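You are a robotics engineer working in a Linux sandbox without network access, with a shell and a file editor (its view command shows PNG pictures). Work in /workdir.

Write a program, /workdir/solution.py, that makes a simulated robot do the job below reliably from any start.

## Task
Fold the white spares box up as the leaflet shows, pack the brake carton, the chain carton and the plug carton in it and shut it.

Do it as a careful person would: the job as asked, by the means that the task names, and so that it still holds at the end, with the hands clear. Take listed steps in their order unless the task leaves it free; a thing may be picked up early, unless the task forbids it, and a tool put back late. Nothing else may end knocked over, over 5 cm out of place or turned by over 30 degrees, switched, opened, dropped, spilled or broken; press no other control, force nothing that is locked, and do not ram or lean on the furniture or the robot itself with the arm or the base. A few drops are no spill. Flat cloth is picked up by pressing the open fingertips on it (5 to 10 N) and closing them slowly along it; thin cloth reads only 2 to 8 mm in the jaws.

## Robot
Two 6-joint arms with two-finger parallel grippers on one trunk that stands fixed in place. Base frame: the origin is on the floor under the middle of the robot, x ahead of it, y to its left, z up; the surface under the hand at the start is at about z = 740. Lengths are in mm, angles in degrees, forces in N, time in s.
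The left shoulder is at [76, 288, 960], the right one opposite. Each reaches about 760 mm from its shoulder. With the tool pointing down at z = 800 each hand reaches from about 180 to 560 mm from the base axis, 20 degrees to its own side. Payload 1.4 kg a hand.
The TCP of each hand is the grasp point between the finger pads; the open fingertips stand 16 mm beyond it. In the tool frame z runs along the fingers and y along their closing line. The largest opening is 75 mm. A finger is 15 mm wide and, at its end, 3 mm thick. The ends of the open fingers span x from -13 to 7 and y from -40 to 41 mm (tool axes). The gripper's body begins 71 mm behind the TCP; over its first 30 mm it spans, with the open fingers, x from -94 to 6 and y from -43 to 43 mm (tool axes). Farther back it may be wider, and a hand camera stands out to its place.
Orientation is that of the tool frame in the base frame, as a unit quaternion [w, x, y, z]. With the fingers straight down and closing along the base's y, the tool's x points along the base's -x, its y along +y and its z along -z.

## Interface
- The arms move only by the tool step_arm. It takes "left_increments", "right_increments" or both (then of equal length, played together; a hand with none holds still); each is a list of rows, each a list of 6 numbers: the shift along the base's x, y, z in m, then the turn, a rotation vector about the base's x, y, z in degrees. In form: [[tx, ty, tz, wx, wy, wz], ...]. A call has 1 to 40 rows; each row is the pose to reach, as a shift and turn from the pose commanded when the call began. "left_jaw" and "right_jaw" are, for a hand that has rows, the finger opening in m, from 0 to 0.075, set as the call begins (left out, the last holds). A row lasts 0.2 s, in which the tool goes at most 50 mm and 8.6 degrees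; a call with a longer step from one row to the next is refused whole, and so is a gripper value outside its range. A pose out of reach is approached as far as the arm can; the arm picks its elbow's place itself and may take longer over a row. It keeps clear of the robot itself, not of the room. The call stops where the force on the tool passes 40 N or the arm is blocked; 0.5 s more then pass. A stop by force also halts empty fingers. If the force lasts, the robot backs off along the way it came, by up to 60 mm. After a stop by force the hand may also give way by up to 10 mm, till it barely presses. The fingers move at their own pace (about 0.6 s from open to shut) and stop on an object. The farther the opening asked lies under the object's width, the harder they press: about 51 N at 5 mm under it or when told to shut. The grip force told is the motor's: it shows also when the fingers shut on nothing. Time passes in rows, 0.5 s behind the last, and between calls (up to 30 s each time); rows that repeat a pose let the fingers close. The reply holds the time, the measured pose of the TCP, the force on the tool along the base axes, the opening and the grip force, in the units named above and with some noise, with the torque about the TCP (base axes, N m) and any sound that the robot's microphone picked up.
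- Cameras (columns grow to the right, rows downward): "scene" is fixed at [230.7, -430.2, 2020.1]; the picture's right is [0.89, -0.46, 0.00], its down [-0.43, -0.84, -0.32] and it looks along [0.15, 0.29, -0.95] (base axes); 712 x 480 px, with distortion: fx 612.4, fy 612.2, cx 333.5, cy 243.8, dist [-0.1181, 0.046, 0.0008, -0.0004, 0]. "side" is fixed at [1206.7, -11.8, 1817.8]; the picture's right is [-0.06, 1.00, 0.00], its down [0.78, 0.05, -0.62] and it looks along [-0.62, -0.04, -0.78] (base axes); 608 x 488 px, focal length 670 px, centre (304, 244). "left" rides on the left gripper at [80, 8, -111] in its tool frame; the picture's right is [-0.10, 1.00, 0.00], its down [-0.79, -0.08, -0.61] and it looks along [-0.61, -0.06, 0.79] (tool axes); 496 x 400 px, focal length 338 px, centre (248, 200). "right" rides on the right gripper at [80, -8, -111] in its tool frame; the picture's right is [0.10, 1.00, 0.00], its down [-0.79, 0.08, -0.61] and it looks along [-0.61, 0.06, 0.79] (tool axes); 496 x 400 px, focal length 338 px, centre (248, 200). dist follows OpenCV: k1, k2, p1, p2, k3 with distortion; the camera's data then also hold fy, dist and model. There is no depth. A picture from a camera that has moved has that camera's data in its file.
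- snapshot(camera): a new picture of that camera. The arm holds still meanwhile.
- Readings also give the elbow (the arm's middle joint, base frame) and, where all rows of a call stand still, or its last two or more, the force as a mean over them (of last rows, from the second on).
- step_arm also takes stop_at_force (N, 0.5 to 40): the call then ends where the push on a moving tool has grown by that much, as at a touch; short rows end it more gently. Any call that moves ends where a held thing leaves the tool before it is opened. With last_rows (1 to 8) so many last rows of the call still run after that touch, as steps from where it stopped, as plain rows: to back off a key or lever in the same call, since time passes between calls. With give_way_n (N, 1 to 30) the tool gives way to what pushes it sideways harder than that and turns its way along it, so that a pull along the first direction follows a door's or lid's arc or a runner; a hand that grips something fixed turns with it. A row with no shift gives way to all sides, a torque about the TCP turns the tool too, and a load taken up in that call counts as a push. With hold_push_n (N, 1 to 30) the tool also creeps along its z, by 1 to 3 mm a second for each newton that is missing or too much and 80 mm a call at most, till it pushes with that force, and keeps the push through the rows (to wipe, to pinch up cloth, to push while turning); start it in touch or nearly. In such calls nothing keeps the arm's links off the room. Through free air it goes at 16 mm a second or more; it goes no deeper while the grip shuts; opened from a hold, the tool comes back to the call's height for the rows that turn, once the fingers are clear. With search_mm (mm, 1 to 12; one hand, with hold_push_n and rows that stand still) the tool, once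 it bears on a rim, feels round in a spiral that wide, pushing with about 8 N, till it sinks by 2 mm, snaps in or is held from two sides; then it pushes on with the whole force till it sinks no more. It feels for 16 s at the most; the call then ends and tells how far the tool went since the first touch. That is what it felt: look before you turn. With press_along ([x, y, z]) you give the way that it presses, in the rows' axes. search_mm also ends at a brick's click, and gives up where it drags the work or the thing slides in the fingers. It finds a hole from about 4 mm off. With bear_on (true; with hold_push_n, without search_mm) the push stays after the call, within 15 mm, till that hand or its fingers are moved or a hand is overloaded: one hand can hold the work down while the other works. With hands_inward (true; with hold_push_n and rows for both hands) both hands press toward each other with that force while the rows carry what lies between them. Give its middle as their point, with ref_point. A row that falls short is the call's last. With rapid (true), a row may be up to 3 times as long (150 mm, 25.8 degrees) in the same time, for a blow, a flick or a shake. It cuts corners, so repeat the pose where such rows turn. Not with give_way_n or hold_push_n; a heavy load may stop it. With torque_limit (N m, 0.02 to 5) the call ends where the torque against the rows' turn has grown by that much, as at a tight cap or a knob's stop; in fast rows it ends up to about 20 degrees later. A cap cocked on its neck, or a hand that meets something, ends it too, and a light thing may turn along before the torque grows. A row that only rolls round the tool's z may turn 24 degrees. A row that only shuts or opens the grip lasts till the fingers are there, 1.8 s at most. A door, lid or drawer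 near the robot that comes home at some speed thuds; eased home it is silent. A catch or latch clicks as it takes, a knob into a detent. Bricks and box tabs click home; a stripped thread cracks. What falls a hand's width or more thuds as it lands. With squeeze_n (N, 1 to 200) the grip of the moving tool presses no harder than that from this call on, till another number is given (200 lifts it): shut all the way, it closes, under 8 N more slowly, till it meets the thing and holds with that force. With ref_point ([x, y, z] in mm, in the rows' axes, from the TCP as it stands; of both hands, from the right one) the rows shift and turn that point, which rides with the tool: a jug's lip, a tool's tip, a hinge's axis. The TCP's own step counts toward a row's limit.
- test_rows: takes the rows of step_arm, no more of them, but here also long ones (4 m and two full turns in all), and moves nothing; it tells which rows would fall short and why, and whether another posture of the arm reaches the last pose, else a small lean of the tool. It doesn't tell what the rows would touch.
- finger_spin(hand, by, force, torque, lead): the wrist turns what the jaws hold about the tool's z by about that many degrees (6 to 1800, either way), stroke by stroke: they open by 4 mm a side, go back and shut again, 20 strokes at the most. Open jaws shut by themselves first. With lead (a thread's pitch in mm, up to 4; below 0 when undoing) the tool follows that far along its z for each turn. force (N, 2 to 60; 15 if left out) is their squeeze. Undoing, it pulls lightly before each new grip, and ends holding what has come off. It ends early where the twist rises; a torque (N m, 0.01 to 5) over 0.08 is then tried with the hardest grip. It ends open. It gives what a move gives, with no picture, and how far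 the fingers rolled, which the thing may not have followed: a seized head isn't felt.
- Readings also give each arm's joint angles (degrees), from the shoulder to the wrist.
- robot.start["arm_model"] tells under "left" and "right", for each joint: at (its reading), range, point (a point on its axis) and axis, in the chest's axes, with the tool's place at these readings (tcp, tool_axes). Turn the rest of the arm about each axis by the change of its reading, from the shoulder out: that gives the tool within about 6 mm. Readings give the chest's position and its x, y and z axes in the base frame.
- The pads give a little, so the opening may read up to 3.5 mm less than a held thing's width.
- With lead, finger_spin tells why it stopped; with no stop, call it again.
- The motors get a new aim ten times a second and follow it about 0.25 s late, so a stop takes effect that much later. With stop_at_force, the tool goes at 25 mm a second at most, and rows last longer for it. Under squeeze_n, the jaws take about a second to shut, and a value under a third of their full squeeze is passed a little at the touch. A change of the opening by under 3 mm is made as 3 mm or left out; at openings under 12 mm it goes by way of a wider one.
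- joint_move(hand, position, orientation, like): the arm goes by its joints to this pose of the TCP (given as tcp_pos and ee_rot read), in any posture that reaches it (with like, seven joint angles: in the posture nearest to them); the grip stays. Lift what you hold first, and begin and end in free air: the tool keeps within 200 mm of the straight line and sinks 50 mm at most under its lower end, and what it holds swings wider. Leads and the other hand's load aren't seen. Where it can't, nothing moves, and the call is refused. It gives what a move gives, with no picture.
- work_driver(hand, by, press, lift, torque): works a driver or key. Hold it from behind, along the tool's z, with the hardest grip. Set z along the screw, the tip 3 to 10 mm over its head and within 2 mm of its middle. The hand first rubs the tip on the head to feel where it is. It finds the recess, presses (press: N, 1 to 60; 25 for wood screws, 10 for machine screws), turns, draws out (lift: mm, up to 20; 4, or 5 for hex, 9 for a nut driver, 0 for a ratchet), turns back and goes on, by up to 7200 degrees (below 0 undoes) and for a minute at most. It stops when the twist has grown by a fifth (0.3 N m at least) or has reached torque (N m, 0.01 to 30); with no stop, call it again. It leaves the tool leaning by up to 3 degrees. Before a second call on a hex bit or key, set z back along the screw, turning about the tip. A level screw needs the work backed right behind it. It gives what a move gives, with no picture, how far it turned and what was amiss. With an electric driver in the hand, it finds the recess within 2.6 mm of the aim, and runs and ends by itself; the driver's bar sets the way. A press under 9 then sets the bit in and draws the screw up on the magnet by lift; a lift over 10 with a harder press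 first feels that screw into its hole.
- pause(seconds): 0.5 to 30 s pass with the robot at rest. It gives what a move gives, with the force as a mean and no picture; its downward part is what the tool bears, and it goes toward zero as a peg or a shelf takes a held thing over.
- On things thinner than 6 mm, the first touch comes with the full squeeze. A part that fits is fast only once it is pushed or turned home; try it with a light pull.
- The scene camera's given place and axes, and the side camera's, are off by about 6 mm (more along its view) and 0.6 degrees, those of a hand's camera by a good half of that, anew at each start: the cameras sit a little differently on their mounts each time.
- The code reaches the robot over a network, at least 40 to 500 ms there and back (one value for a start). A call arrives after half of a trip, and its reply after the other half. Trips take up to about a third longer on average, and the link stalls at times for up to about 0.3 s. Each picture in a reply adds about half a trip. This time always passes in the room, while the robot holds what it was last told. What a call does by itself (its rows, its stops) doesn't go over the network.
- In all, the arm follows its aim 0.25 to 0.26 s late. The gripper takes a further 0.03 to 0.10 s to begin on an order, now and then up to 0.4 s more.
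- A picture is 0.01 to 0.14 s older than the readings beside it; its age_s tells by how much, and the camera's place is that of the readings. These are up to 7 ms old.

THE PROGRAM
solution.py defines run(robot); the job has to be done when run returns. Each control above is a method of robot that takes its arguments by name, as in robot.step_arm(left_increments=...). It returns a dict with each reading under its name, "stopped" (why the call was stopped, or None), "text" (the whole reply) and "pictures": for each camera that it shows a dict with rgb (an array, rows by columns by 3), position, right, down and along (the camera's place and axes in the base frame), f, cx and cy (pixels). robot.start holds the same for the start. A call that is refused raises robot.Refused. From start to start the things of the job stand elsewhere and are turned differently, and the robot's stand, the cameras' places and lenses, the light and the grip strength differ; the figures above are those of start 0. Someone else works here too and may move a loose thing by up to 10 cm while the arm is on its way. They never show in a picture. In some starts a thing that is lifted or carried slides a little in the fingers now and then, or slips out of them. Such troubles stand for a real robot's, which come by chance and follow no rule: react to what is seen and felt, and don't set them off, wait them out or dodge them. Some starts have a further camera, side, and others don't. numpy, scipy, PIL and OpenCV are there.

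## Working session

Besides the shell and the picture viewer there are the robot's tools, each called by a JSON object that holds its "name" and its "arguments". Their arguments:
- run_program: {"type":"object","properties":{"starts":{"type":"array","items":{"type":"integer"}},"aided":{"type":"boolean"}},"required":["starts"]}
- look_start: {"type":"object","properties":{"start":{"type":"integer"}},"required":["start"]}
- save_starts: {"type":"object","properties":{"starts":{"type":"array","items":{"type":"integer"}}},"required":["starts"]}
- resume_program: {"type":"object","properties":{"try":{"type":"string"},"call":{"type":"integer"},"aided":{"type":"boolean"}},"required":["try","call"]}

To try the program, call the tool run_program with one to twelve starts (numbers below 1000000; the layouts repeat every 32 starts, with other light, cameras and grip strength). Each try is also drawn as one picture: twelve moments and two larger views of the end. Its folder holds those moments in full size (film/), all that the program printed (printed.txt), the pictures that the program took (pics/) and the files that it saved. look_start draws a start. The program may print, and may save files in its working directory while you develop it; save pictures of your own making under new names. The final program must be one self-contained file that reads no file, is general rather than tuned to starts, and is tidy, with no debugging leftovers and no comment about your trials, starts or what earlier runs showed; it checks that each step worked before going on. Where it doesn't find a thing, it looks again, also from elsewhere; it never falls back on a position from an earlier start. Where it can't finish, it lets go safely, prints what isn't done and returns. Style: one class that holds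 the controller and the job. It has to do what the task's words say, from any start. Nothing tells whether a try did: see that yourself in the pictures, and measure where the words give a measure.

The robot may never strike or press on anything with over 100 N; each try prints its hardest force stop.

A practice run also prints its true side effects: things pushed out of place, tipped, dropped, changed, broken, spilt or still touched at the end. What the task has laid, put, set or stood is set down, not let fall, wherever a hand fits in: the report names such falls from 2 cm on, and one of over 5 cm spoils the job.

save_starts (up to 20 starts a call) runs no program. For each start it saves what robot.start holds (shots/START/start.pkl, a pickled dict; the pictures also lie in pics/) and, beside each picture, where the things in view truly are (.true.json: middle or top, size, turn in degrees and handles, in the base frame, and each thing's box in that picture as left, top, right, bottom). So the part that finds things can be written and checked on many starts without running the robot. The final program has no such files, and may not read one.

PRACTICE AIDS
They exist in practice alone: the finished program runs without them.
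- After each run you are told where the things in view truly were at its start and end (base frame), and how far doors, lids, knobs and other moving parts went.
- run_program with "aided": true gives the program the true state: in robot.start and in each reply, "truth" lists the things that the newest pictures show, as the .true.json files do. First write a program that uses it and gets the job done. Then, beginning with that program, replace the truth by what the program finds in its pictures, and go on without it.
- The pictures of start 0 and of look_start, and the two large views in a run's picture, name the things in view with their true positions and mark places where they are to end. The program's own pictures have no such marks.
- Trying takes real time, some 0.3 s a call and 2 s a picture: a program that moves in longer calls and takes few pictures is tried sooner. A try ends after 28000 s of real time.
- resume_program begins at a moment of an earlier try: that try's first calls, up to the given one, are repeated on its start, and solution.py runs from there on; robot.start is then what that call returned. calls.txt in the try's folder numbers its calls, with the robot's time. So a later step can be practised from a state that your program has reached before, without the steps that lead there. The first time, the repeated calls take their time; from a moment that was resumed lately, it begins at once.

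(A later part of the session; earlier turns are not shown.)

```bash
cd /workdir; python3 -c "
import cv2, numpy as np, json, os, pickle
ims=[]
for s in range(16,32):
    im=cv2.imread(f'shots/{s}/pics/000_scene.png')
    im=cv2.resize(im,(534,360),interpolation=cv2.INTER_AREA)
    cv2.putText(im,str(s),(5,25),0,0.9,(0,255,255),2)
    ims.append(im)
for k in range(2):
    a=ims[k*8:k*8+8]+[np.zeros_like(ims[0])]
    cv2.imwrite(f'/tmp/m{k}.png',np.vstack([np.hstack(a[i*3:i*3+3]) for i in range(3)]))
names=set()
for s in range(32):
    T={}
    for c in ['scene','side','left','right']:
        p=f'shots/{s}/pics/000_{c}.true.json'
        if os.path.exists(p):
            for t in json.load(open(p))['things']: T[t['name']]=t
    names|=set(T)
    st=pickle.load(open(f'shots/{s}/start.pkl','rb'))
    b=T['white spares box']
    print(s,b['centre'],b['yaw'],'chain',T.get('chain carton',{}).get('centre'),T.get('chain carton',{}).get('yaw'),'side' in st['pictures'], st['left_tcp_pos'],st['right_tcp_pos'],st['pictures']['scene']['position'],st['pictures']['scene']['f'],st['pictures']['scene']['rgb'].shape, st['pictures']['left']['f'], st['pictures']['left']['rgb'].shape)
print(names)
"
```

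```text
0 [360.0, 78.0, 741.0] -78.0 chain [419.0, -238.0, 761.0] 8.0 True [322.9, 80.8, 953.4] [345.6, -190.4, 953.1] [ 230.7 -430.2 2020.1] 612.4 (480, 712, 3) 338.3 (400, 496, 3)
1 [372.0, 7.0, 741.0] -69.0 chain [412.0, -280.0, 761.0] 105.0 True [274.2, 8.7, 952.9] [279.8, -279.2, 952.6] [ 322.6 -371.2 1755.7] 504.5 (480, 712, 3) 338.3 (400, 496, 3)
2 [465.0, 160.0, 741.0] 10.0 chain [453.0, -267.0, 761.0] 165.0 True [272.5, 27.5, 953.9] [313.5, -240.1, 953.8] [ 595.6 -196.6 1882.5] 478.5 (480, 712, 3) 338.3 (400, 496, 3)
3 [378.0, 221.0, 741.0] -81.0 chain [304.0, -150.0, 761.0] 153.0 True [277.4, 185.6, 1024.3] [313.0, -115.7, 954.0] [ 227.2  395.1 1771.2] 521.2 (480, 712, 3) 338.3 (400, 496, 3)
4 [410.0, 186.0, 741.0] -98.0 chain [316.0, -80.0, 761.0] -82.0 True [298.0, 152.1, 975.7] [315.8, -109.1, 954.1] [ 254.   300.3 1794.7] 517.7 (480, 712, 3) 338.3 (400, 496, 3)
5 [323.0, 16.0, 741.0] -61.0 chain [410.0, -248.0, 761.0] 97.0 True [270.7, 44.3, 952.7] [320.2, -314.6, 952.9] [ 335.7  287.5 1718.1] 533.3 (480, 712, 3) 338.3 (400, 496, 3)
6 [421.0, 162.0, 741.0] -1.0 chain [472.0, -171.0, 761.0] -87.0 True [257.1, 91.5, 1000.9] [257.6, -461.3, 1008.5] [ 569.    25.1 1863.8] 414.1 (480, 712, 3) 338.3 (400, 496, 3)
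7 [420.0, 172.0, 741.0] -46.0 chain [507.0, -164.0, 761.0] -9.0 True [297.7, 150.8, 1026.2] [260.4, -458.0, 1011.7] [ 361.7  -68.4 1865.1] 417.6 (480, 712, 3) 338.3 (400, 496, 3)
8 [479.0, 205.0, 741.0] 26.0 chain [346.0, -174.0, 761.0] -168.0 True [306.6, 131.2, 954.0] [305.8, -133.9, 953.8] [ 543.5  265.1 1826.6] 428.0 (480, 712, 3) 338.3 (400, 496, 3)
9 [482.0, 96.0, 741.0] -1.0 chain [449.0, -250.0, 761.0] 97.0 True [268.3, 58.4, 987.6] [231.6, -491.5, 979.1] [ 352.  -110.7 1853.1] 379.8 (480, 712, 3) 338.3 (400, 496, 3)
10 [342.0, 161.0, 741.0] -107.0 chain [373.0, -219.0, 761.0] 159.0 True [262.5, 74.6, 979.4] [362.2, -158.3, 953.2] [ 278.   303.1 1761.1] 567.1 (480, 712, 3) 338.3 (400, 496, 3)
11 [428.0, 51.0, 741.0] -55.0 chain [464.0, -264.0, 761.0] 76.0 True [271.5, 36.3, 979.7] [218.1, -502.9, 1010.6] [ 228.8   43.5 2174.3] 612.4 (480, 712, 3) 338.3 (400, 496, 3)
12 [373.0, 265.0, 741.0] -105.0 chain [423.0, -88.0, 761.0] -109.0 True [321.5, 273.7, 953.9] [292.1, -415.2, 997.8] [ 138.1  -94.7 1801.4] 475.8 (480, 712, 3) 338.3 (400, 496, 3)
13 [397.0, 111.0, 741.0] -88.0 chain [405.0, -161.0, 761.0] 91.0 True [314.8, 111.2, 954.0] [251.0, -474.9, 975.3] [ 246.3 -380.6 1740.1] 542.6 (480, 712, 3) 338.3 (400, 496, 3)
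14 [390.0, 134.0, 741.0] -60.0 chain [379.0, -150.0, 761.0] 115.0 True [314.8, 113.6, 951.0] [305.9, -133.5, 975.1] [ 810.5 -277.1 1639. ] 483.8 (480, 712, 3) 338.3 (400, 496, 3)
15 [362.0, 111.0, 741.0] -99.0 chain [509.0, -224.0, 761.0] 170.0 True [261.8, 77.3, 1006.1] [278.7, -573.5, 953.4] [ 365.2 -271.8 1867.6] 487.6 (480, 712, 3) 338.3 (400, 496, 3)
16 [354.0, 87.0, 741.0] -120.0 chain [410.0, -266.0, 761.0] -155.0 True [270.7, 46.6, 952.6] [364.5, -289.9, 952.8] [ 662.    21.9 1772.8] 446.3 (480, 712, 3) 338.3 (400, 496, 3)
17 [414.0, 117.0, 741.0] -10.0 chain [521.0, -191.0, 761.0] -103.0 True [268.6, 46.1, 1002.2] [293.7, -561.3, 954.6] [ 743.3   32.8 1864. ] 554.7 (480, 712, 3) 338.3 (400, 496, 3)
18 [336.0, 110.0, 741.0] -48.0 chain [366.0, -286.0, 761.0] -24.0 True [268.6, 57.5, 953.9] [334.6, -208.1, 954.1] [ 595.3 -278.7 1776.6] 522.1 (480, 712, 3) 338.3 (400, 496, 3)
19 [306.0, 228.0, 741.0] -55.0 chain [431.0, -96.0, 761.0] -99.0 True [360.2, 216.5, 983.8] [318.2, -100.7, 954.0] [ 269.8 -143.3 1692.6] 497.1 (480, 712, 3) 338.3 (400, 496, 3)
20 [401.0, 125.0, 741.0] -100.0 chain [518.0, -160.0, 761.0] -102.0 True [308.5, 129.3, 981.9] [377.8, -178.2, 953.2] [ 518.1  183.5 1784.7] 399.3 (480, 712, 3) 338.3 (400, 496, 3)
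21 [335.0, 311.0, 741.0] -23.0 chain [353.0, -47.0, 761.0] -94.0 True [255.5, 301.8, 999.6] [271.5, -28.0, 954.2] [ 110.8  652.3 2097.9] 610.2 (480, 712, 3) 338.3 (400, 496, 3)
22 [390.0, 103.0, 741.0] 24.0 chain [399.0, -263.0, 761.0] 165.0 True [272.4, 34.3, 997.5] [321.0, -229.2, 989.9] [ 757.9  288.6 2171.4] 593.5 (480, 712, 3) 338.3 (400, 496, 3)
23 [452.0, 261.0, 741.0] -88.0 chain [408.0, -116.0, 761.0] 92.0 True [312.2, 243.3, 952.6] [318.7, -99.6, 974.0] [ 329.6  395.9 1773.2] 515.9 (480, 712, 3) 338.3 (400, 496, 3)
24 [459.0, 226.0, 741.0] -64.0 chain [472.0, -156.0, 761.0] -108.0 True [342.7, 198.2, 953.9] [271.6, -445.9, 1008.3] [ 350.5  218.7 1842.9] 535.9 (480, 712, 3) 338.3 (400, 496, 3)
25 [514.0, 62.0, 741.0] 101.0 chain [465.0, -185.0, 761.0] -83.0 True [316.5, 105.5, 987.8] [239.4, -486.1, 995.7] [ 353.4  -76.6 1847.2] 534.8 (480, 712, 3) 338.3 (400, 496, 3)
26 [358.0, 90.0, 741.0] -100.0 chain [394.0, -270.0, 761.0] -4.0 True [274.0, 7.8, 953.1] [315.8, -236.8, 952.7] [ 600.8  120.8 2120.2] 549.4 (480, 712, 3) 338.3 (400, 496, 3)
27 [423.0, 264.0, 741.0] -56.0 chain [523.0, -32.0, 761.0] -89.0 True [359.2, 296.0, 953.8] [293.7, -409.8, 1009.9] [ 302.  -143.8 1834. ] 555.4 (480, 712, 3) 338.3 (400, 496, 3)
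28 [472.0, 82.0, 741.0] -25.0 chain [346.0, -316.0, 761.0] -171.0 True [274.7, 7.6, 953.7] [281.9, -276.8, 1021.1] [ 258.5  193.  1820.9] 444.8 (480, 712, 3) 338.3 (400, 496, 3)
29 [433.0, 164.0, 741.0] -113.0 chain [463.0, -179.0, 761.0] -98.0 True [262.9, 78.2, 986.2] [304.5, -135.8, 995.7] [ 370.7  243.2 1754.7] 486.0 (480, 712, 3) 338.3 (400, 496, 3)
30 [502.0, 197.0, 741.0] -36.0 chain [417.0, -159.0, 761.0] -90.0 True [317.7, 106.6, 976.6] [309.6, -123.3, 954.3] [ 282.2  329.2 1819.1] 510.0 (480, 712, 3) 338.3 (400, 496, 3)
31 [410.0, 197.0, 741.0] 19.0 chain [481.0, -177.0, 761.0] -4.0 True [350.8, 184.7, 953.8] [265.6, -458.8, 982.6] [ 315.7 -221.4 1897.8] 505.0 (480, 712, 3) 338.3 (400, 496, 3)
{'white spares box right back ear', 'white spares box left lid wing', 'white spares box lid', 'chain carton', 'white spares box back wall', 'white spares box left side', 'white spares box right side', 'plug carton', 'brake carton', 'spares board', 'white spares box inside', 'white spares box wall top', 'white spares box inner wall', 'white spares box left front ear', 'white spares box right lid wing', 'white spares box', 'white spares box front wall', 'white spares box left back ear', 'white spares box lid flap', 'white spares box right front ear'}
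```

View /tmp/m0.png

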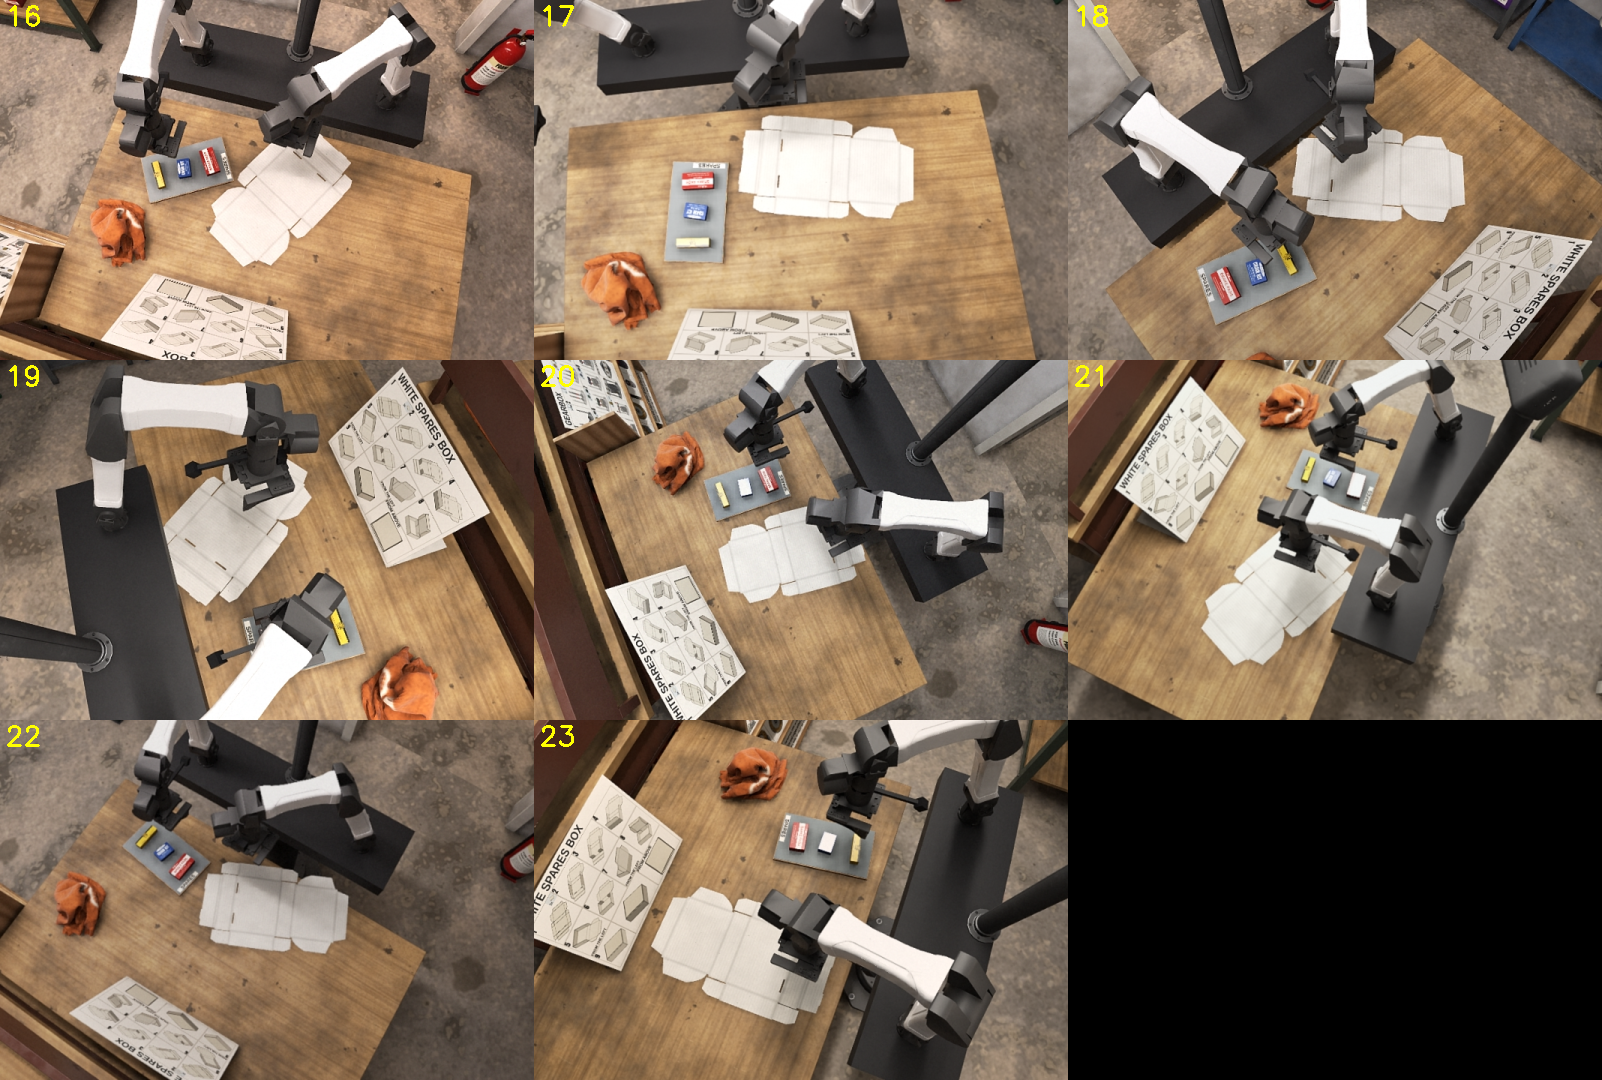

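View /tmp/m1.png

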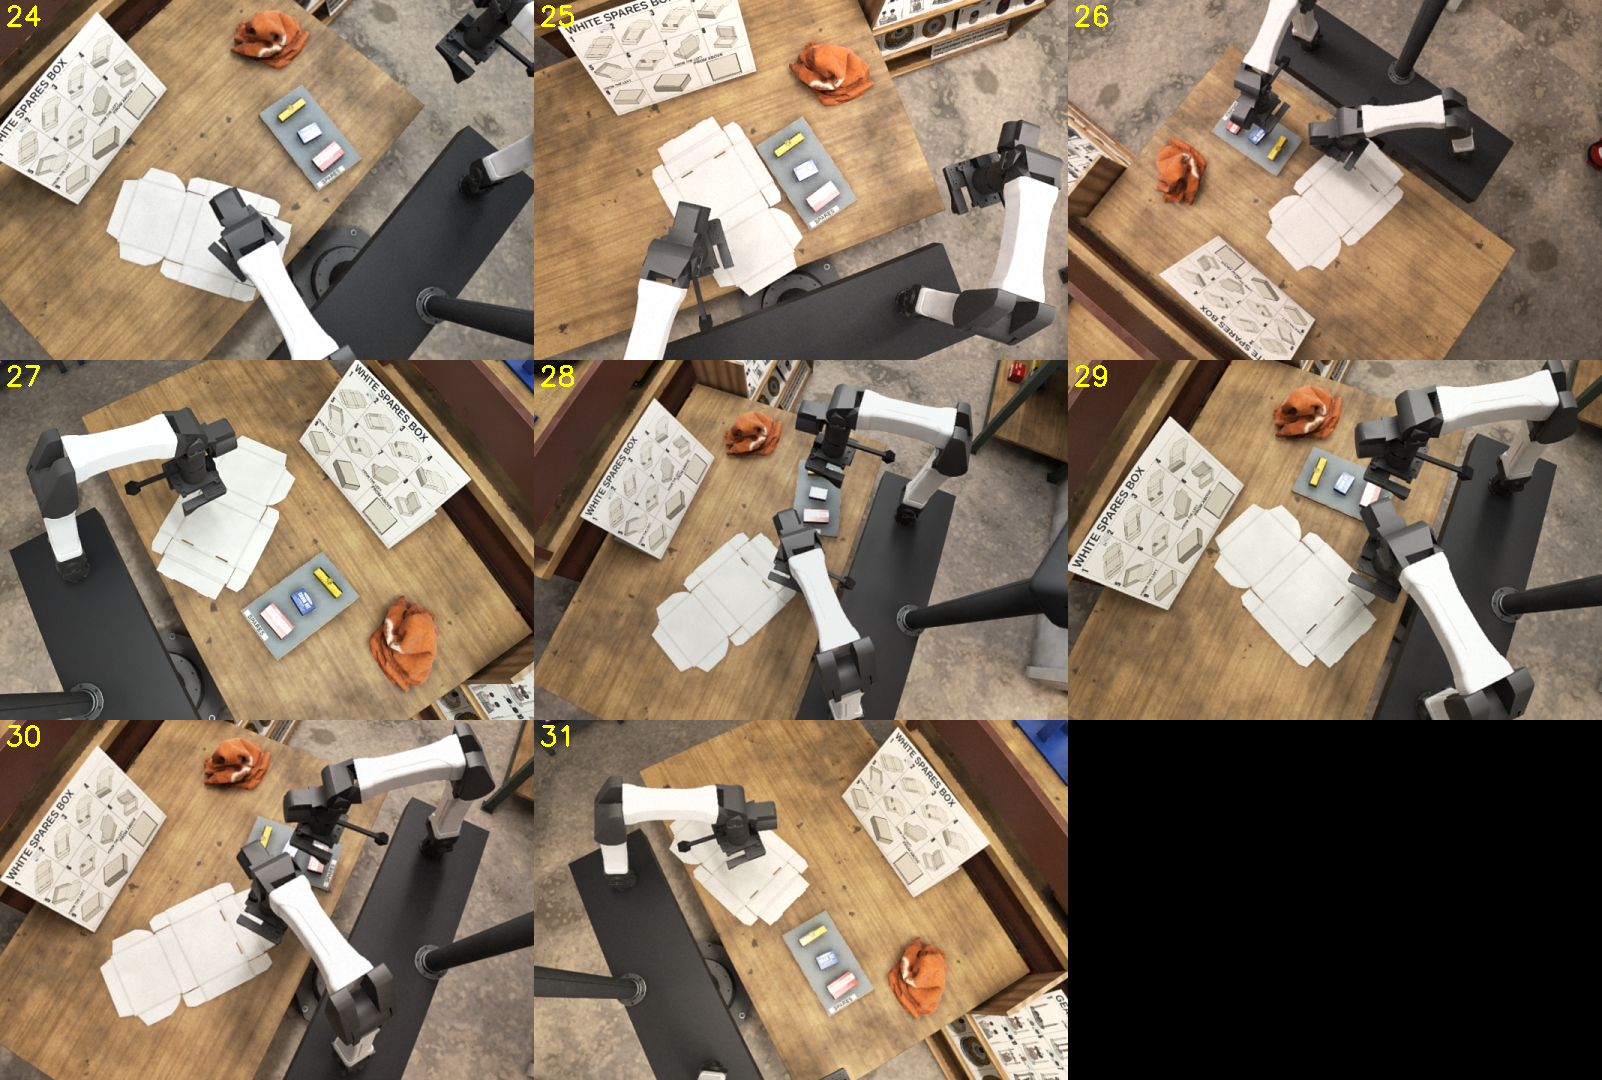

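```bash
cd /workdir; cat > lib0.py <<'EOF'
import numpy as np, cv2
def ray(p,u,v):
    K=np.array([[p['f'],0,p['cx']],[0,p.get('fy',p['f']),p['cy']],[0,0,1.]])
    d=np.array(p.get('dist',[0,0,0,0,0]),float)
    x,y=cv2.undistortPoints(np.array([[[u,v]]],float),K,d)[0,0]
    return np.array(p['along'])+x*np.array(p['right'])+y*np.array(p['down'])
def onz(p,u,v,z):
    r=ray(p,u,v); o=np.array(p['position']); return o+r*(z-o[2])/r[2]
EOF
python3 -c "
from lib0 import *
import pickle
s=pickle.load(open('shots/0/start.pkl','rb'))
p=s['pictures']['scene'];q=s['pictures']['side']
print(onz(p,835/2,224/2,740),onz(p,1040/2,513/2,740))
def tri(a,b):
    r1=ray(p,*a);r2=ray(q,*b);o1=p['position'];o2=q['position']
    t=np.linalg.lstsq(np.c_[r1,-r2],o2-o1,rcond=None)[0];return o1+t[0]*r1,o2+t[1]*r2
print(tri((987/2,32/2),(945/2,930/2)),tri((1242/2,355/2),(260/2,928/2)))
print(tri((835/2,224/2),(860/2,862/2)),tri((1040/2,513/2),(352/2,861/2)))
import json,glob
seen=set()
for s in range(32):
  for f in glob.glob(f'shots/{s}/pics/*.true.json'):
    T={t['name']:t for t in json.load(open(f))['things']}
    if 'white spares box' not in T: continue
    b=T['white spares box'];a=np.radians(b['yaw']);c=np.array(b['centre']);R=np.array([[np.cos(a),np.sin(a),0],[-np.sin(a),np.cos(a),0],[0,0,1]])
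    for n,t in T.items():
        if 'pivot' in t and n not in seen:
            seen.add(n);print(n,'c',(R@(t['centre']-c)).round(1),'piv',(R@(t['pivot']-c)).round(1),'ax',(R@t['axis']).round(2),'h',[(R@(h-c)).round(1) for h in t.get('handles',[])],t['shut_open'])
"
cat > solution.py <<'EOF'
import numpy as np
from scipy.spatial.transform import Rotation as Rot
def run(robot):
    s=robot.start
    def quat(R):
        q=Rot.from_matrix(R).as_quat(); return [q[3],q[0],q[1],q[2]]
    D=np.diag([-1.,1,-1])
    for pos,pitch in [((480,120,1010),-25),((540,150,1000),-25),((540,20,1000),-25),((540,-80,1000),-25),((540,150,930),-25),((540,20,930),-25),((540,-80,930),-25)]:
        R=Rot.from_euler('y',pitch,degrees=True).as_matrix()@D
        try:
            if pos[1]==120:
                r=robot.joint_move(hand='right',position=[300,-450,1000],orientation=quat(D))
            r=robot.joint_move(hand='left',position=list(pos),orientation=quat(R))
            print(r['text'])
            r=robot.snapshot(camera='left')
            print(list(r.keys()), r['pictures'].keys())
        except robot.Refused as e:
            print('refused',e)
    r=robot.step_arm(left_increments=[[0,0,0.02,0,0,0]])
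    print(r['text'],r['pictures'].keys())
    r=robot.test_rows(left_increments=[[0,0,0.02,0,0,0],[0.5,0,0,0,0,0]])
    print(r)
    print([a for a in dir(robot) if not a.startswith('_')])
EOF
```

```text
[763.62153488 166.8036556  740.        ] [ 785.4787728  -254.69927829  740.        ]
(array([ 904.16616113,  166.25158363, 1014.63467639]), array([ 901.50544197,  173.99745605, 1017.44743729])) (array([ 925.20712716, -249.66119335, 1009.57961082]), array([ 921.65391296, -241.67890776, 1008.56367855]))
(array([755.51114344, 157.71801536, 759.48150226]), array([751.65912114, 168.78112327, 763.0373887 ])) (array([ 777.22537006, -257.31018954,  759.04395294]), array([ 773.7320845 , -249.16542301,  758.64664939]))
white spares box front wall c [  -0.8 -100.     0. ] piv [ -0.9 -76.5   0. ] ax [-1.    0.01  0.  ] h [] [90.0, 0.0]
white spares box wall top c [  -0.6 -127.7    0. ] piv [  -0.9 -124.5    0. ] ax [-1.    0.01  0.  ] h [] [90.0, 0.0]
white spares box inner wall c [  -1.3 -155.1    0. ] piv [  -0.2 -130.8    0. ] ax [-1.    0.01  0.  ] h [array([  -0.5, -170.6,    0. ])] [90.0, 0.0]
white spares box left side c [-1.206e+02  1.000e-01  0.000e+00] piv [-97.1   0.2   0. ] ax [0.01 1.   0.  ] h [] [90.0, 0.0]
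white spares box right side c [ 1.206e+02 -1.000e-01  0.000e+00] piv [96.1  0.   0. ] ax [-0.01 -1.    0.  ] h [] [90.0, 0.0]
white spares box left front ear c [-120.9 -102.1    0. ] piv [-121.7  -72.3    0. ] ax [-1.    0.01  0.  ] h [array([-111.3, -124.6,    0. ])] [90.0, 0.0]
white spares box right front ear c [ 120.4 -102.3    0. ] piv [120.3 -73.6   0. ] ax [-1.    0.01  0.  ] h [array([ 115.4, -125.7,    0. ])] [90.0, 0.0]
white spares box back wall c [  0.  101.2   0. ] piv [-0.1 76.7  0. ] ax [ 1.   -0.01  0.  ] h [] [90.0, 0.0]
white spares box left back ear c [-120.6  101.3    0. ] piv [-121.3   73.8    0. ] ax [ 1.   -0.01  0.  ] h [array([-111.1,  121.8,    0. ])] [90.0, 0.0]
white spares box right back ear c [120.5 100.1   0. ] piv [120.9  73.5   0. ] ax [ 1.   -0.01  0.  ] h [array([116.6, 120.4,   0. ])] [90.0, 0.0]
white spares box left lid wing c [-111.1  199.3    0. ] piv [-92.2 197.    0. ] ax [-0.01  1.    0.  ] h [array([-124.3,  210.8,    0. ])] [90.0, 0.0]
white spares box lid c [ -1.4 196.    0. ] piv [ -1.2 125.    0. ] ax [1.   0.01 0.  ] h [] [90.0, 0.0]
white spares box right lid wing c [111.6 199.3   0. ] piv [ 93.8 196.    0. ] ax [-0.01 -1.    0.  ] h [array([125.1, 209.8,   0. ])] [90.0, 0.0]
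white spares box lid flap c [  0.8 287.1   0. ] piv [  1.1 267.7   0. ] ax [ 1. -0.  0.] h [array([  1.1, 299.3,   0. ])] [90.0, 0.0]
```

{"name": "run_program", "arguments": {"starts": [0], "aided": true}}

```text
start 0: the program ran to its end; ended at 9 s after 13 calls; force stops 0; side effects: none; picture: runs/003_start0/film.png
truly, at the start (base frame, mm): white spares box middle [360.0, 78.0, 741.0], turned -78.0 degrees; brake carton middle [439.0, -321.0, 762.0], turned 18.0 degrees; white spares box inside top [362.0, 79.0, 743.0], turned -78.0 degrees; chain carton middle [419.0, -238.0, 761.0], turned 8.0 degrees; plug carton middle [398.0, -156.0, 763.0], turned 17.0 degrees; white spares box front wall middle [262.0, 58.0, 741.0], turned to -0.0 degrees (shut 90.0, open 0.0); spares board middle [420.0, -243.0, 746.0], turned 14.0 degrees; white spares box wall top middle [235.0, 52.0, 741.0], turned to -0.0 degrees (shut 90.0, open 0.0); white spares box inner wall middle [208.0, 47.0, 741.0], turned to 0.0 degrees (shut 90.0, open 0.0); white spares box left side middle [335.0, 196.0, 741.0], turned to 0.0 degrees (shut 90.0, open 0.0); white spares box right side middle [385.0, -40.0, 741.0], turned to 0.0 degrees (shut 90.0, open 0.0); white spares box left front ear middle [235.0, 175.0, 741.0], turned to -0.0 degrees (shut 90.0, open 0.0); white spares box right front ear middle [285.0, -61.0, 741.0], turned to -0.0 degrees (shut 90.0, open 0.0); white spares box back wall middle [459.0, 99.0, 741.0], turned to -0.0 degrees (shut 90.0, open 0.0); white spares box left back ear middle [434.0, 217.0, 741.0], turned to 0.0 degrees (shut 90.0, open 0.0); white spares box right back ear middle [483.0, -19.0, 741.0], turned to 0.0 degrees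 (shut 90.0, open 0.0)
truly, at the end (base frame, mm): white spares box middle [360.0, 78.0, 741.0], turned -78.0 degrees; brake carton middle [439.0, -321.0, 762.0], turned 18.0 degrees; white spares box inside top [362.0, 79.0, 743.0], turned -78.0 degrees; chain carton middle [419.0, -238.0, 761.0], turned 8.0 degrees; plug carton middle [398.0, -156.0, 763.0], turned 17.0 degrees; white spares box lid middle [552.0, 119.0, 741.0], turned to 0.0 degrees (shut 90.0, open 0.0); white spares box left lid wing middle [533.0, 227.0, 741.0], turned to 0.0 degrees (shut 90.0, open 0.0); white spares box back wall middle [459.0, 99.0, 741.0], turned to -0.0 degrees (shut 90.0, open 0.0); white spares box lid flap middle [641.0, 137.0, 741.0], turned to 0.0 degrees (shut 90.0, open 0.0); white spares box left back ear middle [434.0, 217.0, 741.0], turned to 0.0 degrees (shut 90.0, open 0.0); white spares box right lid wing middle [578.0, 11.0, 741.0], turned to 0.0 degrees (shut 90.0, open 0.0); white spares box right back ear middle [483.0, -19.0, 741.0], turned to 0.0 degrees (shut 90.0, open 0.0); white spares box left side middle [335.0, 196.0, 741.0], turned to 0.0 degrees (shut 90.0, open 0.0); white spares box right side middle [385.0, -40.0, 741.0], turned to 0.0 degrees (shut 90.0, open 0.0); spares board middle [420.0, -243.0, 746.0], turned 14.0 degrees; white spares box front wall middle [262.0, 58.0, 741.0], turned to -0.0 degrees (shut 90.0, open 0.0)
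truly, parts that move: white spares box front wall turns from 90 (shut) to 0 (open) degrees: -0 at the start, -0 to -0 on the way, -0 at the end; white spares box wall top turns from 90 (shut) to 0 (open) degrees: -0 at the start, -0 to -0 on the way, -0 at the end; white spares box inner wall turns from 90 (shut) to 0 (open) degrees: 0 at the start, 0 to 0 on the way, 0 at the end; white spares box left side turns from 90 (shut) to 0 (open) degrees: 0 at the start, 0 to 0 on the way, 0 at the end; white spares box right side turns from 90 (shut) to 0 (open) degrees: 0 at the start, 0 to 0 on the way, 0 at the end; white spares box left front ear turns from 90 (shut) to 0 (open) degrees: -0 at the start, -0 to -0 on the way, -0 at the end; white spares box right front ear turns from 90 (shut) to 0 (open) degrees: -0 at the start, -0 to -0 on the way, -0 at the end; white spares box back wall turns from 90 (shut) to 0 (open) degrees: -0 at the start, -0 to -0 on the way, -0 at the end
e': [419.0, -238.0, 761.0], 'size': [60.0, 40.0, 18.0], 'yaw': 8.0, 'tilt': 0, 'foot_top_z': [752.0, 770.0]}, {'name': 'plug carton', 'centre': [398.0, -156.0, 763.0], 'size': [88.0, 24.0, 22.0], 'yaw': 17.0, 'tilt': 0, 'foot_top_z': [752.0, 774.0]}, {'name': 'white spares box lid', 'centre': [552.0, 119.0, 741.0], 'moves': 'turns', 'axis': [0.2, -0.98, 0.0], 'pivot': [482.0, 104.0, 741.0], 'now': 0.0, 'shut_open': [90.0, 0.0]}, {'name': 'white spares box left lid wing', 'centre': [533.0, 227.0, 741.0], 'handles': [[541.0, 243.0, 741.0]], 'moves': 'turns', 'axis': [0.98, 0.2, 0.0], 'pivot': [533.0, 209.0, 741.0], 'now': 0.0, 'shut_open': [90.0, 0.0]}, {'name': 'white spares box back wall', 'centre': [459.0, 99.0, 741.0], 'moves': 'turns', 'axis': [0.2, -0.98, 0.0], 'pivot': [435.0, 94.0, 741.0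], 'now': -0.0, 'shut_open': [90.0, 0.0]}, {'name': 'white spares box lid flap', 'centre': [641.0, 137.0, 741.0], 'handles': [[653.0, 140.0, 741.0]], 'moves': 'turns', 'axis': [0.2, -0.98, 0.0], 'pivot': [622.0, 133.0, 741.0], 'now': 0.0, 'shut_open': [90.0, 0.0]}, {'name': 'white spares box left back ear', 'centre': [434.0, 217.0, 741.0], 'handles': [[456.0, 212.0, 741.0]], 'moves': 'turns', 'axis': [0.2, -0.98, 0.0], 'pivot': [407.0, 212.0, 741.0], 'now': 0.0, 'shut_open': [90.0, 0.0]}, {'name': 'white spares box right lid wing', 'centre': [578.0, 11.0, 741.0], 'handles': [[591.0, 0.0, 741.0]], 'moves': 'turns', 'axis': [-0.98, -0.2, 0.0], 'pivot': [571.0, 29.0, 741.0], 'now': 0.0, 'shut_open': [90.0, 0.0]}, {'name': 'white spares box right back ear', 'centre': [483.0, -19.0, 741.0], 'handles': [[502.0, -11.0, 741.0]], 'moves': 'turns', 'axis': [0.2, -0.98, 0.0], 'pivot': [457.0, -25.0, 741.0], 'now': 0.0, 'shut_open': [90.0, 0.0]}, {'name': 'white spares box left side', 'centre': [335.0, 196.0, 741.0], 'moves': 'turns', 'axis': [0.98, 0.2, 0.0], 'pivot': [340.0, 173.0, 741.0], 'now': 0.0, 'shut_open': [90.0, 0.0]}, {'name': 'white spares box right side', 'centre': [385.0, -40.0, 741.0], 'moves': 'turns', 'axis': [-0.98, -0.2, 0.0], 'pivot': [380.0, -16.0, 741.0], 'now': 0.0, 'shut_open': [90.0, 0.0]}, {'name': 'spares board', 'centre': [420.0, -243.0, 746.0], 'size': [160.0, 280.0, 12.0], 'yaw': 14.0, 'tilt': 0, 'foot_top_z': [740.0, 752.0]}, {'name': 'white spares box front wall', 'centre': [262.0, 58.0, 741.0], 'moves': 'turns', 'axis': [-0.2, 0.98, 0.0], 'pivot': [285.0, 63.0, 741.0], 'now': -0.0, 'shut_open': [90.0, 0.0]}], 'pictures': {}}
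['Refused', 'start']
```

```bash
cd /workdir; ls runs runs/003_start0 runs/003_start0/*/; cut -c1-400 runs/003_start0/printed.txt | head -120; cat runs/003_start0/calls.txt | cut -c1-300
```

```text
runs:
003_start0

runs/003_start0:
calls.txt
film
film.png
pics
printed.txt
solution.py

runs/003_start0/film/:
00_0s.png
01_0s.png
02_0s.png
03_5s.png
04_5s.png
05_5s.png
06_5s.png
07_5s.png
08_5s.png
09_9s.png
10_9s.png
11_9s.png

runs/003_start0/pics/:
000_left.json
000_left.png
000_right.json
000_right.png
000_scene.json
000_scene.png
000_side.json
000_side.png
003_left.json
003_left.png
005_left.json
005_left.png
010_left.json
010_left.png
clock: 2.6
left_tcp_pos: [478.5, 119.6, 1010.0]
left_ee_rot: [0.215, 0.0, 0.977, -0.002]
left_contact_force: [-7.2, 4.0, -4.0]
left_ft_torque: [-0.04, 0.04, 0.06]
left_width: 75.0
left_gripper_force: 0.0
left_joint angles: [24.8, 30.7, 0.0, 59.2, 67.3, 100.0, 22.8]
left_elbow: [200.0, 235.2, 1186.9]
right_tcp_pos: [300.3, -451.1, 999.0]
right_ee_rot: [-0.001, 0.002, 1.0, -0.001]
right_contact_force: [-2.3, 0.2, -1.5]
right_ft_torque: [-0.06, 0.01, -0.06]
right_width: 75.0
right_gripper_force: 0.0
right_joint angles: [-27.9, 11.1, 0.0, 88.2, 80.8, 90.2, -27.7]
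right_elbow: [121.8, -332.9, 1218.9]
chest position: [-0.0, 0.2, 960.1]
chest axes: [[1.0, 0.0, 0.0], [0.0, 1.0, 0.0], [0.0, 0.0, 1.0]]
['stopped', 'text', 'taken', 'truth', 'pictures'] dict_keys(['left'])
clock: 4.2
left_tcp_pos: [538.4, 151.2, 1002.9]
left_ee_rot: [0.216, -0.003, 0.976, 0.002]
left_contact_force: [-2.4, 0.9, 1.5]
left_ft_torque: [0.07, 0.01, 0.08]
left_width: 75.0
left_gripper_force: 0.1
left_joint angles: [18.5, 45.7, 0.0, 35.8, 74.8, 98.0, 17.1]
left_elbow: [258.0, 234.1, 1143.8]
right_tcp_pos: [300.3, -451.1, 999.1]
right_ee_rot: [-0.001, 0.002, 1.0, -0.001]
right_contact_force: [-1.0, 0.2, -1.8]
right_ft_torque: [-0.07, -0.05, -0.03]
right_width: 75.0
right_gripper_force: 0.0
right_joint angles: [-27.9, 11.1, 0.0, 88.2, 80.8, 90.2, -27.7]
right_elbow: [121.8, -332.9, 1218.9]
chest position: [-0.0, 0.2, 960.1]
chest axes: [[1.0, 0.0, 0.0], [0.0, 1.0, 0.0], [0.0, 0.0, 1.0]]
['stopped', 'text', 'taken', 'truth', 'pictures'] dict_keys(['left'])
refused it found no way there; nothing moved
refused it found no way there; nothing moved
clock: 6.4
left_tcp_pos: [538.1, 151.4, 925.7]
left_ee_rot: [0.211, -0.002, 0.977, 0.004]
left_contact_force: [-0.4, -0.5, -1.9]
left_ft_torque: [0.06, 0.02, 0.04]
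left_width: 75.0
left_gripper_force: 0.1
left_joint angles: [18.4, 40.8, 0.0, 62.2, 53.9, 98.0, 17.1]
left_elbow: [241.9, 238.9, 1159.9]
right_tcp_pos: [300.3, -451.2, 999.2]
right_ee_rot: [-0.001, 0.002, 1.0, -0.002]
right_contact_force: [-0.7, 1.5, -1.9]
right_ft_torque: [-0.1, -0.01, -0.01]
right_width: 75.0
right_gripper_force: 0.0
right_joint angles: [-27.9, 11.0, 0.0, 88.1, 80.8, 90.2, -27.7]
right_elbow: [121.8, -332.9, 1218.9]
chest position: [-0.0, 0.2, 960.1]
chest axes: [[1.0, 0.0, 0.0], [0.0, 1.0, 0.0], [0.0, 0.0, 1.0]]
['stopped', 'text', 'taken', 'truth', 'pictures'] dict_keys(['left'])
refused it found no way there; nothing moved
refused it found no way there; nothing moved
clock: 8.3
left_tcp_pos: [540.6, 151.1, 947.0]
left_ee_rot: [0.217, -0.003, 0.976, 0.002]
left_contact_force: [-3.8, 1.9, -2.8]
left_ft_torque: [0.0, -0.1, 0.06]
left_width: 75.0
left_gripper_force: 0.0
left_joint angles: [18.4, 41.0, 0.0, 57.1, 58.0, 97.9, 17.0]
left_elbow: [243.0, 238.9, 1159.0]
right_tcp_pos: [300.0, -451.0, 999.2]
right_ee_rot: [-0.001, 0.002, 1.0, -0.001]
right_contact_force: [-0.2, 0.7, -1.6]
right_ft_torque: [-0.02, 0.0, -0.02]
right_width: 75.0
right_gripper_force: 0.0
right_joint angles: [-27.9, 11.0, 0.0, 88.1, 80.9, 90.2, -27.7]
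right_elbow: [121.8, -332.9, 1218.9]
left joints allow a turn about the tool's z of: [140.0, -100.0]
chest position: [-0.0, 0.2, 960.1]
chest axes: [[1.0, 0.0, 0.0], [0.0, 1.0, 0.0], [0.0, 0.0, 1.0]] dict_keys([])
{'stopped': None, 'text': "left hand would fall short: row 2 (row 2: the arm can't take that pose from this posture; short by 467.0 mm and 0.0 degrees; no clear posture reaches the last pose from here)", 'left hand would fall short': "row 2 (row 2: the arm can't take that pose from this posture; short by 467.0 mm and 0.0 degrees; no clear posture reaches the last pose from here)", 'truth': [{'name
['Refused', 'start']
1 1.4 s joint_move
2 2.6 s joint_move
3 2.9 s snapshot
4 4.2 s joint_move
5 4.5 s snapshot
6 6.4 s joint_move
7 6.6 s snapshot
8 8.3 s step_arm
9 8.5 s test_rows
```

View /workdir/runs/003_start0/film.png

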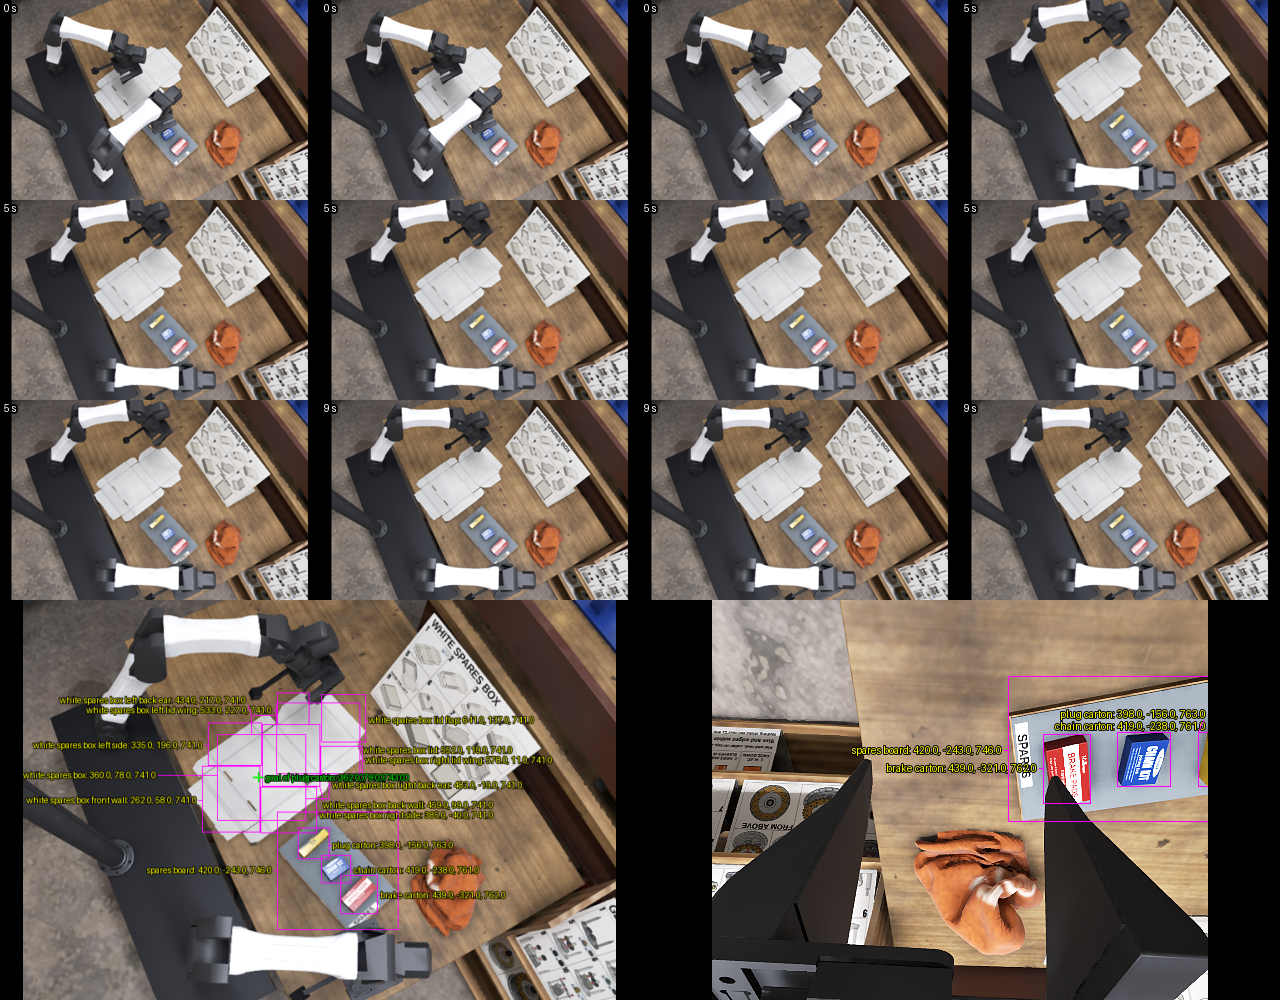

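```bash
cd /workdir; python3 -c "
import cv2, numpy as np
ims=[cv2.rotate(cv2.imread(f'runs/003_start0/pics/{n}_left.png'),cv2.ROTATE_180) for n in ['003','005','010']]
cv2.imwrite('/tmp/a.png',np.hstack(ims))
"
```

```text
(no output)
```

View /tmp/a.png

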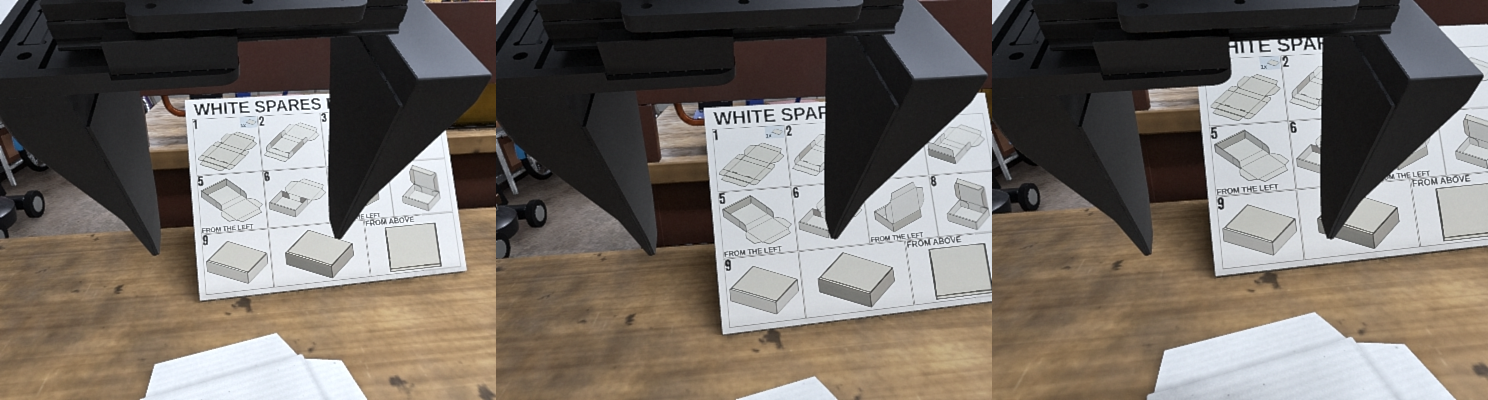

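```bash
cd /workdir; cat > kin.py <<'EOF'
import numpy as np, pickle
from scipy.spatial.transform import Rotation as Rot
def rv(axis,deg):
    a=np.asarray(axis,float); a=a/np.linalg.norm(a); t=np.radians(deg)
    K=np.array([[0,-a[2],a[1]],[a[2],0,-a[0]],[-a[1],a[0],0]])
    return np.eye(3)+np.sin(t)*K+(1-np.cos(t))*K@K
IDX=[0,1,3,4,5,6]
class Arm:
    def __init__(s,start,hand):
        m=start['arm_model'][hand]; c=np.array(start['chest position']); A=np.array(start['chest axes']).T
        s.q0=np.array(m['at'])[IDX]; s.lim=np.array(m['range'])[IDX]
        s.P=(np.array(m['point'])[IDX])@A.T+c; s.A=np.array(m['axis'])[IDX]@A.T
        s.A/=np.linalg.norm(s.A,axis=1)[:,None]
        s.p0=A@np.array(m['tcp'])+c; s.R0=Rot.from_matrix(A@np.array(m['tool_axes']).T).as_matrix()
    def fk(s,q,full=False):
        R=np.eye(3);t=np.zeros(3);P=[];A=[]
        for i in range(6):
            P.append(R@s.P[i]+t);A.append(R@s.A[i])
            Ri=rv(s.A[i],q[i]-s.q0[i]); t=t+R@(s.P[i]-Ri@s.P[i]); R=R@Ri
        if full: return R@s.p0+t,R@s.R0,np.array(P),np.array(A)
        return R@s.p0+t,R@s.R0
    def ik(s,p,R,q=None,it=60):
        q=s.q0.copy() if q is None else np.array(q,float)
        for k in range(it):
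            pp,RR,P,A=s.fk(q,True)
            e=np.r_[p-pp,200*Rot.from_matrix(R@RR.T).as_rotvec()]
            if np.linalg.norm(e)<0.05: break
            J=np.r_[np.cross(A,pp-P).T,200*A.T]
            dq=np.degrees(J.T@np.linalg.solve(J@J.T+25*np.eye(6),e))
            dq*=min(1,20/np.abs(dq).max())
            q=np.clip(q+dq,s.lim[:,0],s.lim[:,1])
        return q,np.linalg.norm(e)
D=np.diag([-1.,1,-1])
if __name__=='__main__':
    st=pickle.load(open('shots/0/start.pkl','rb'))
    L=Arm(st,'left');Rr=Arm(st,'right')
    print(L.fk([24.8,30.7,59.2,67.3,100,22.8]),Rr.fk([-27.9,11.1,88.2,80.8,90.2,-27.7]))
    for pitch in [0,-15,-30,-45,-60,-75,-90,15,30,45]:
      for z in [760,810,860,950]:
        ok=[x for x in range(120,900,10) if L.ik(np.array([x,300,z]),rv([0,1,0],pitch)@D,[0,30,80,40,90,0])[1]<0.5]
        print(pitch,z,(min(ok)-60,max(ok)-60) if ok else None)
EOF
python3 kin.py
```

```text
(array([ 478.63186621,  119.92022904, 1009.95240551]), array([[-9.07867493e-01,  5.48344998e-04,  4.19256860e-01],
       [-5.78587689e-04,  9.99996554e-01, -2.56077876e-03],
       [-4.19256819e-01, -2.56742465e-03, -9.07864047e-01]])) (array([ 300.15773279, -450.78997385,  998.62807542]), array([[-0.99998839,  0.00370008, -0.0030876 ],
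       [ 0.00370714,  0.99999052, -0.00228522],
       [ 0.00307912, -0.00229664, -0.99999262]]))
0 760 (60, 490)
0 810 (60, 480)
0 860 (60, 470)
0 950 (60, 410)
-15 760 (120, 550)
-15 810 (60, 540)
-15 860 (60, 530)
-15 950 (60, 500)
-30 760 (190, 610)
-30 810 (130, 610)
-30 860 (60, 600)
-30 950 (60, 570)
-45 760 (250, 670)
-45 810 (230, 670)
-45 860 (130, 660)
-45 950 (70, 630)
-60 760 (320, 720)
-60 810 (300, 720)
-60 860 (270, 710)
-60 950 (160, 700)
-75 760 (460, 740)
-75 810 (410, 750)
-75 860 (330, 750)
-75 950 (220, 740)
-90 760 (580, 750)
-90 810 (560, 760)
-90 860 (520, 770)
-90 950 (340, 770)
15 760 (60, 420)
15 810 (60, 410)
15 860 (60, 390)
15 950 (60, 300)
30 760 (60, 350)
30 810 (60, 330)
30 860 (60, 300)
30 950 (60, 170)
45 760 (60, 280)
45 810 (60, 260)
45 860 (60, 220)
45 950 None
```

```bash
cd /workdir; cat > /tmp/a.py <<'EOF'
import sys; sys.path.insert(0,'/workdir')
from lib0 import *
from kin import *
C={3:[(145,125),(93,257)],4:[(686-534,105),(610-534,236)],12:[(703-534,450-360),(817-534,480-360)],19:[(329-0,440-360),(388,566-360)],23:[(683-534,836-720),(622-534,970-720)],29:[(1243-1068,482-360),(1170-1068,609-360)]}
for s,c in C.items():
    st=pickle.load(open(f'shots/{s}/start.pkl','rb'));p=st['pictures']['scene']
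    print(s,[onz(p,u*4/3,v*4/3,760).round() for u,v in c])
EOF
python3 /tmp/a.py
```

```text
3 [array([731., -31., 760.]), array([681., 374., 760.])]
4 [array([723.,  -3., 760.]), array([721., 422., 760.])]
12 [array([684., 402., 760.]), array([707.,  -1., 760.])]
19 [array([688., 425., 760.]), array([697.,  12., 760.])]
23 [array([808.,  10., 760.]), array([783., 426., 760.])]
29 [array([738., -60., 760.]), array([765., 354., 760.])]
```

```bash
cd /workdir; cat > solution.py <<'EOF'
import numpy as np
from scipy.spatial.transform import Rotation as Rot
def run(robot):
    def quat(R):
        q=Rot.from_matrix(R).as_quat(); return [q[3],q[0],q[1],q[2]]
    D=np.diag([-1.,1,-1])
    r=robot.joint_move(hand='right',position=[300,-450,1000],orientation=quat(D))
    views=[((600,y,1030),-45) for y in (370,270,170,70)]+[((660,y,1010),-50) for y in (70,170,270,370)]+[((630,y,930),-45) for y in (370,270,170,70)]
    for pos,pitch in views:
        R=Rot.from_euler('y',pitch,degrees=True).as_matrix()@D
        try:
            r=robot.joint_move(hand='left',position=list(pos),orientation=quat(R))
            r=robot.snapshot(camera='left')
        except robot.Refused as e:
            print('refused',pos,e)
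EOF
```

```text
(no output)
```

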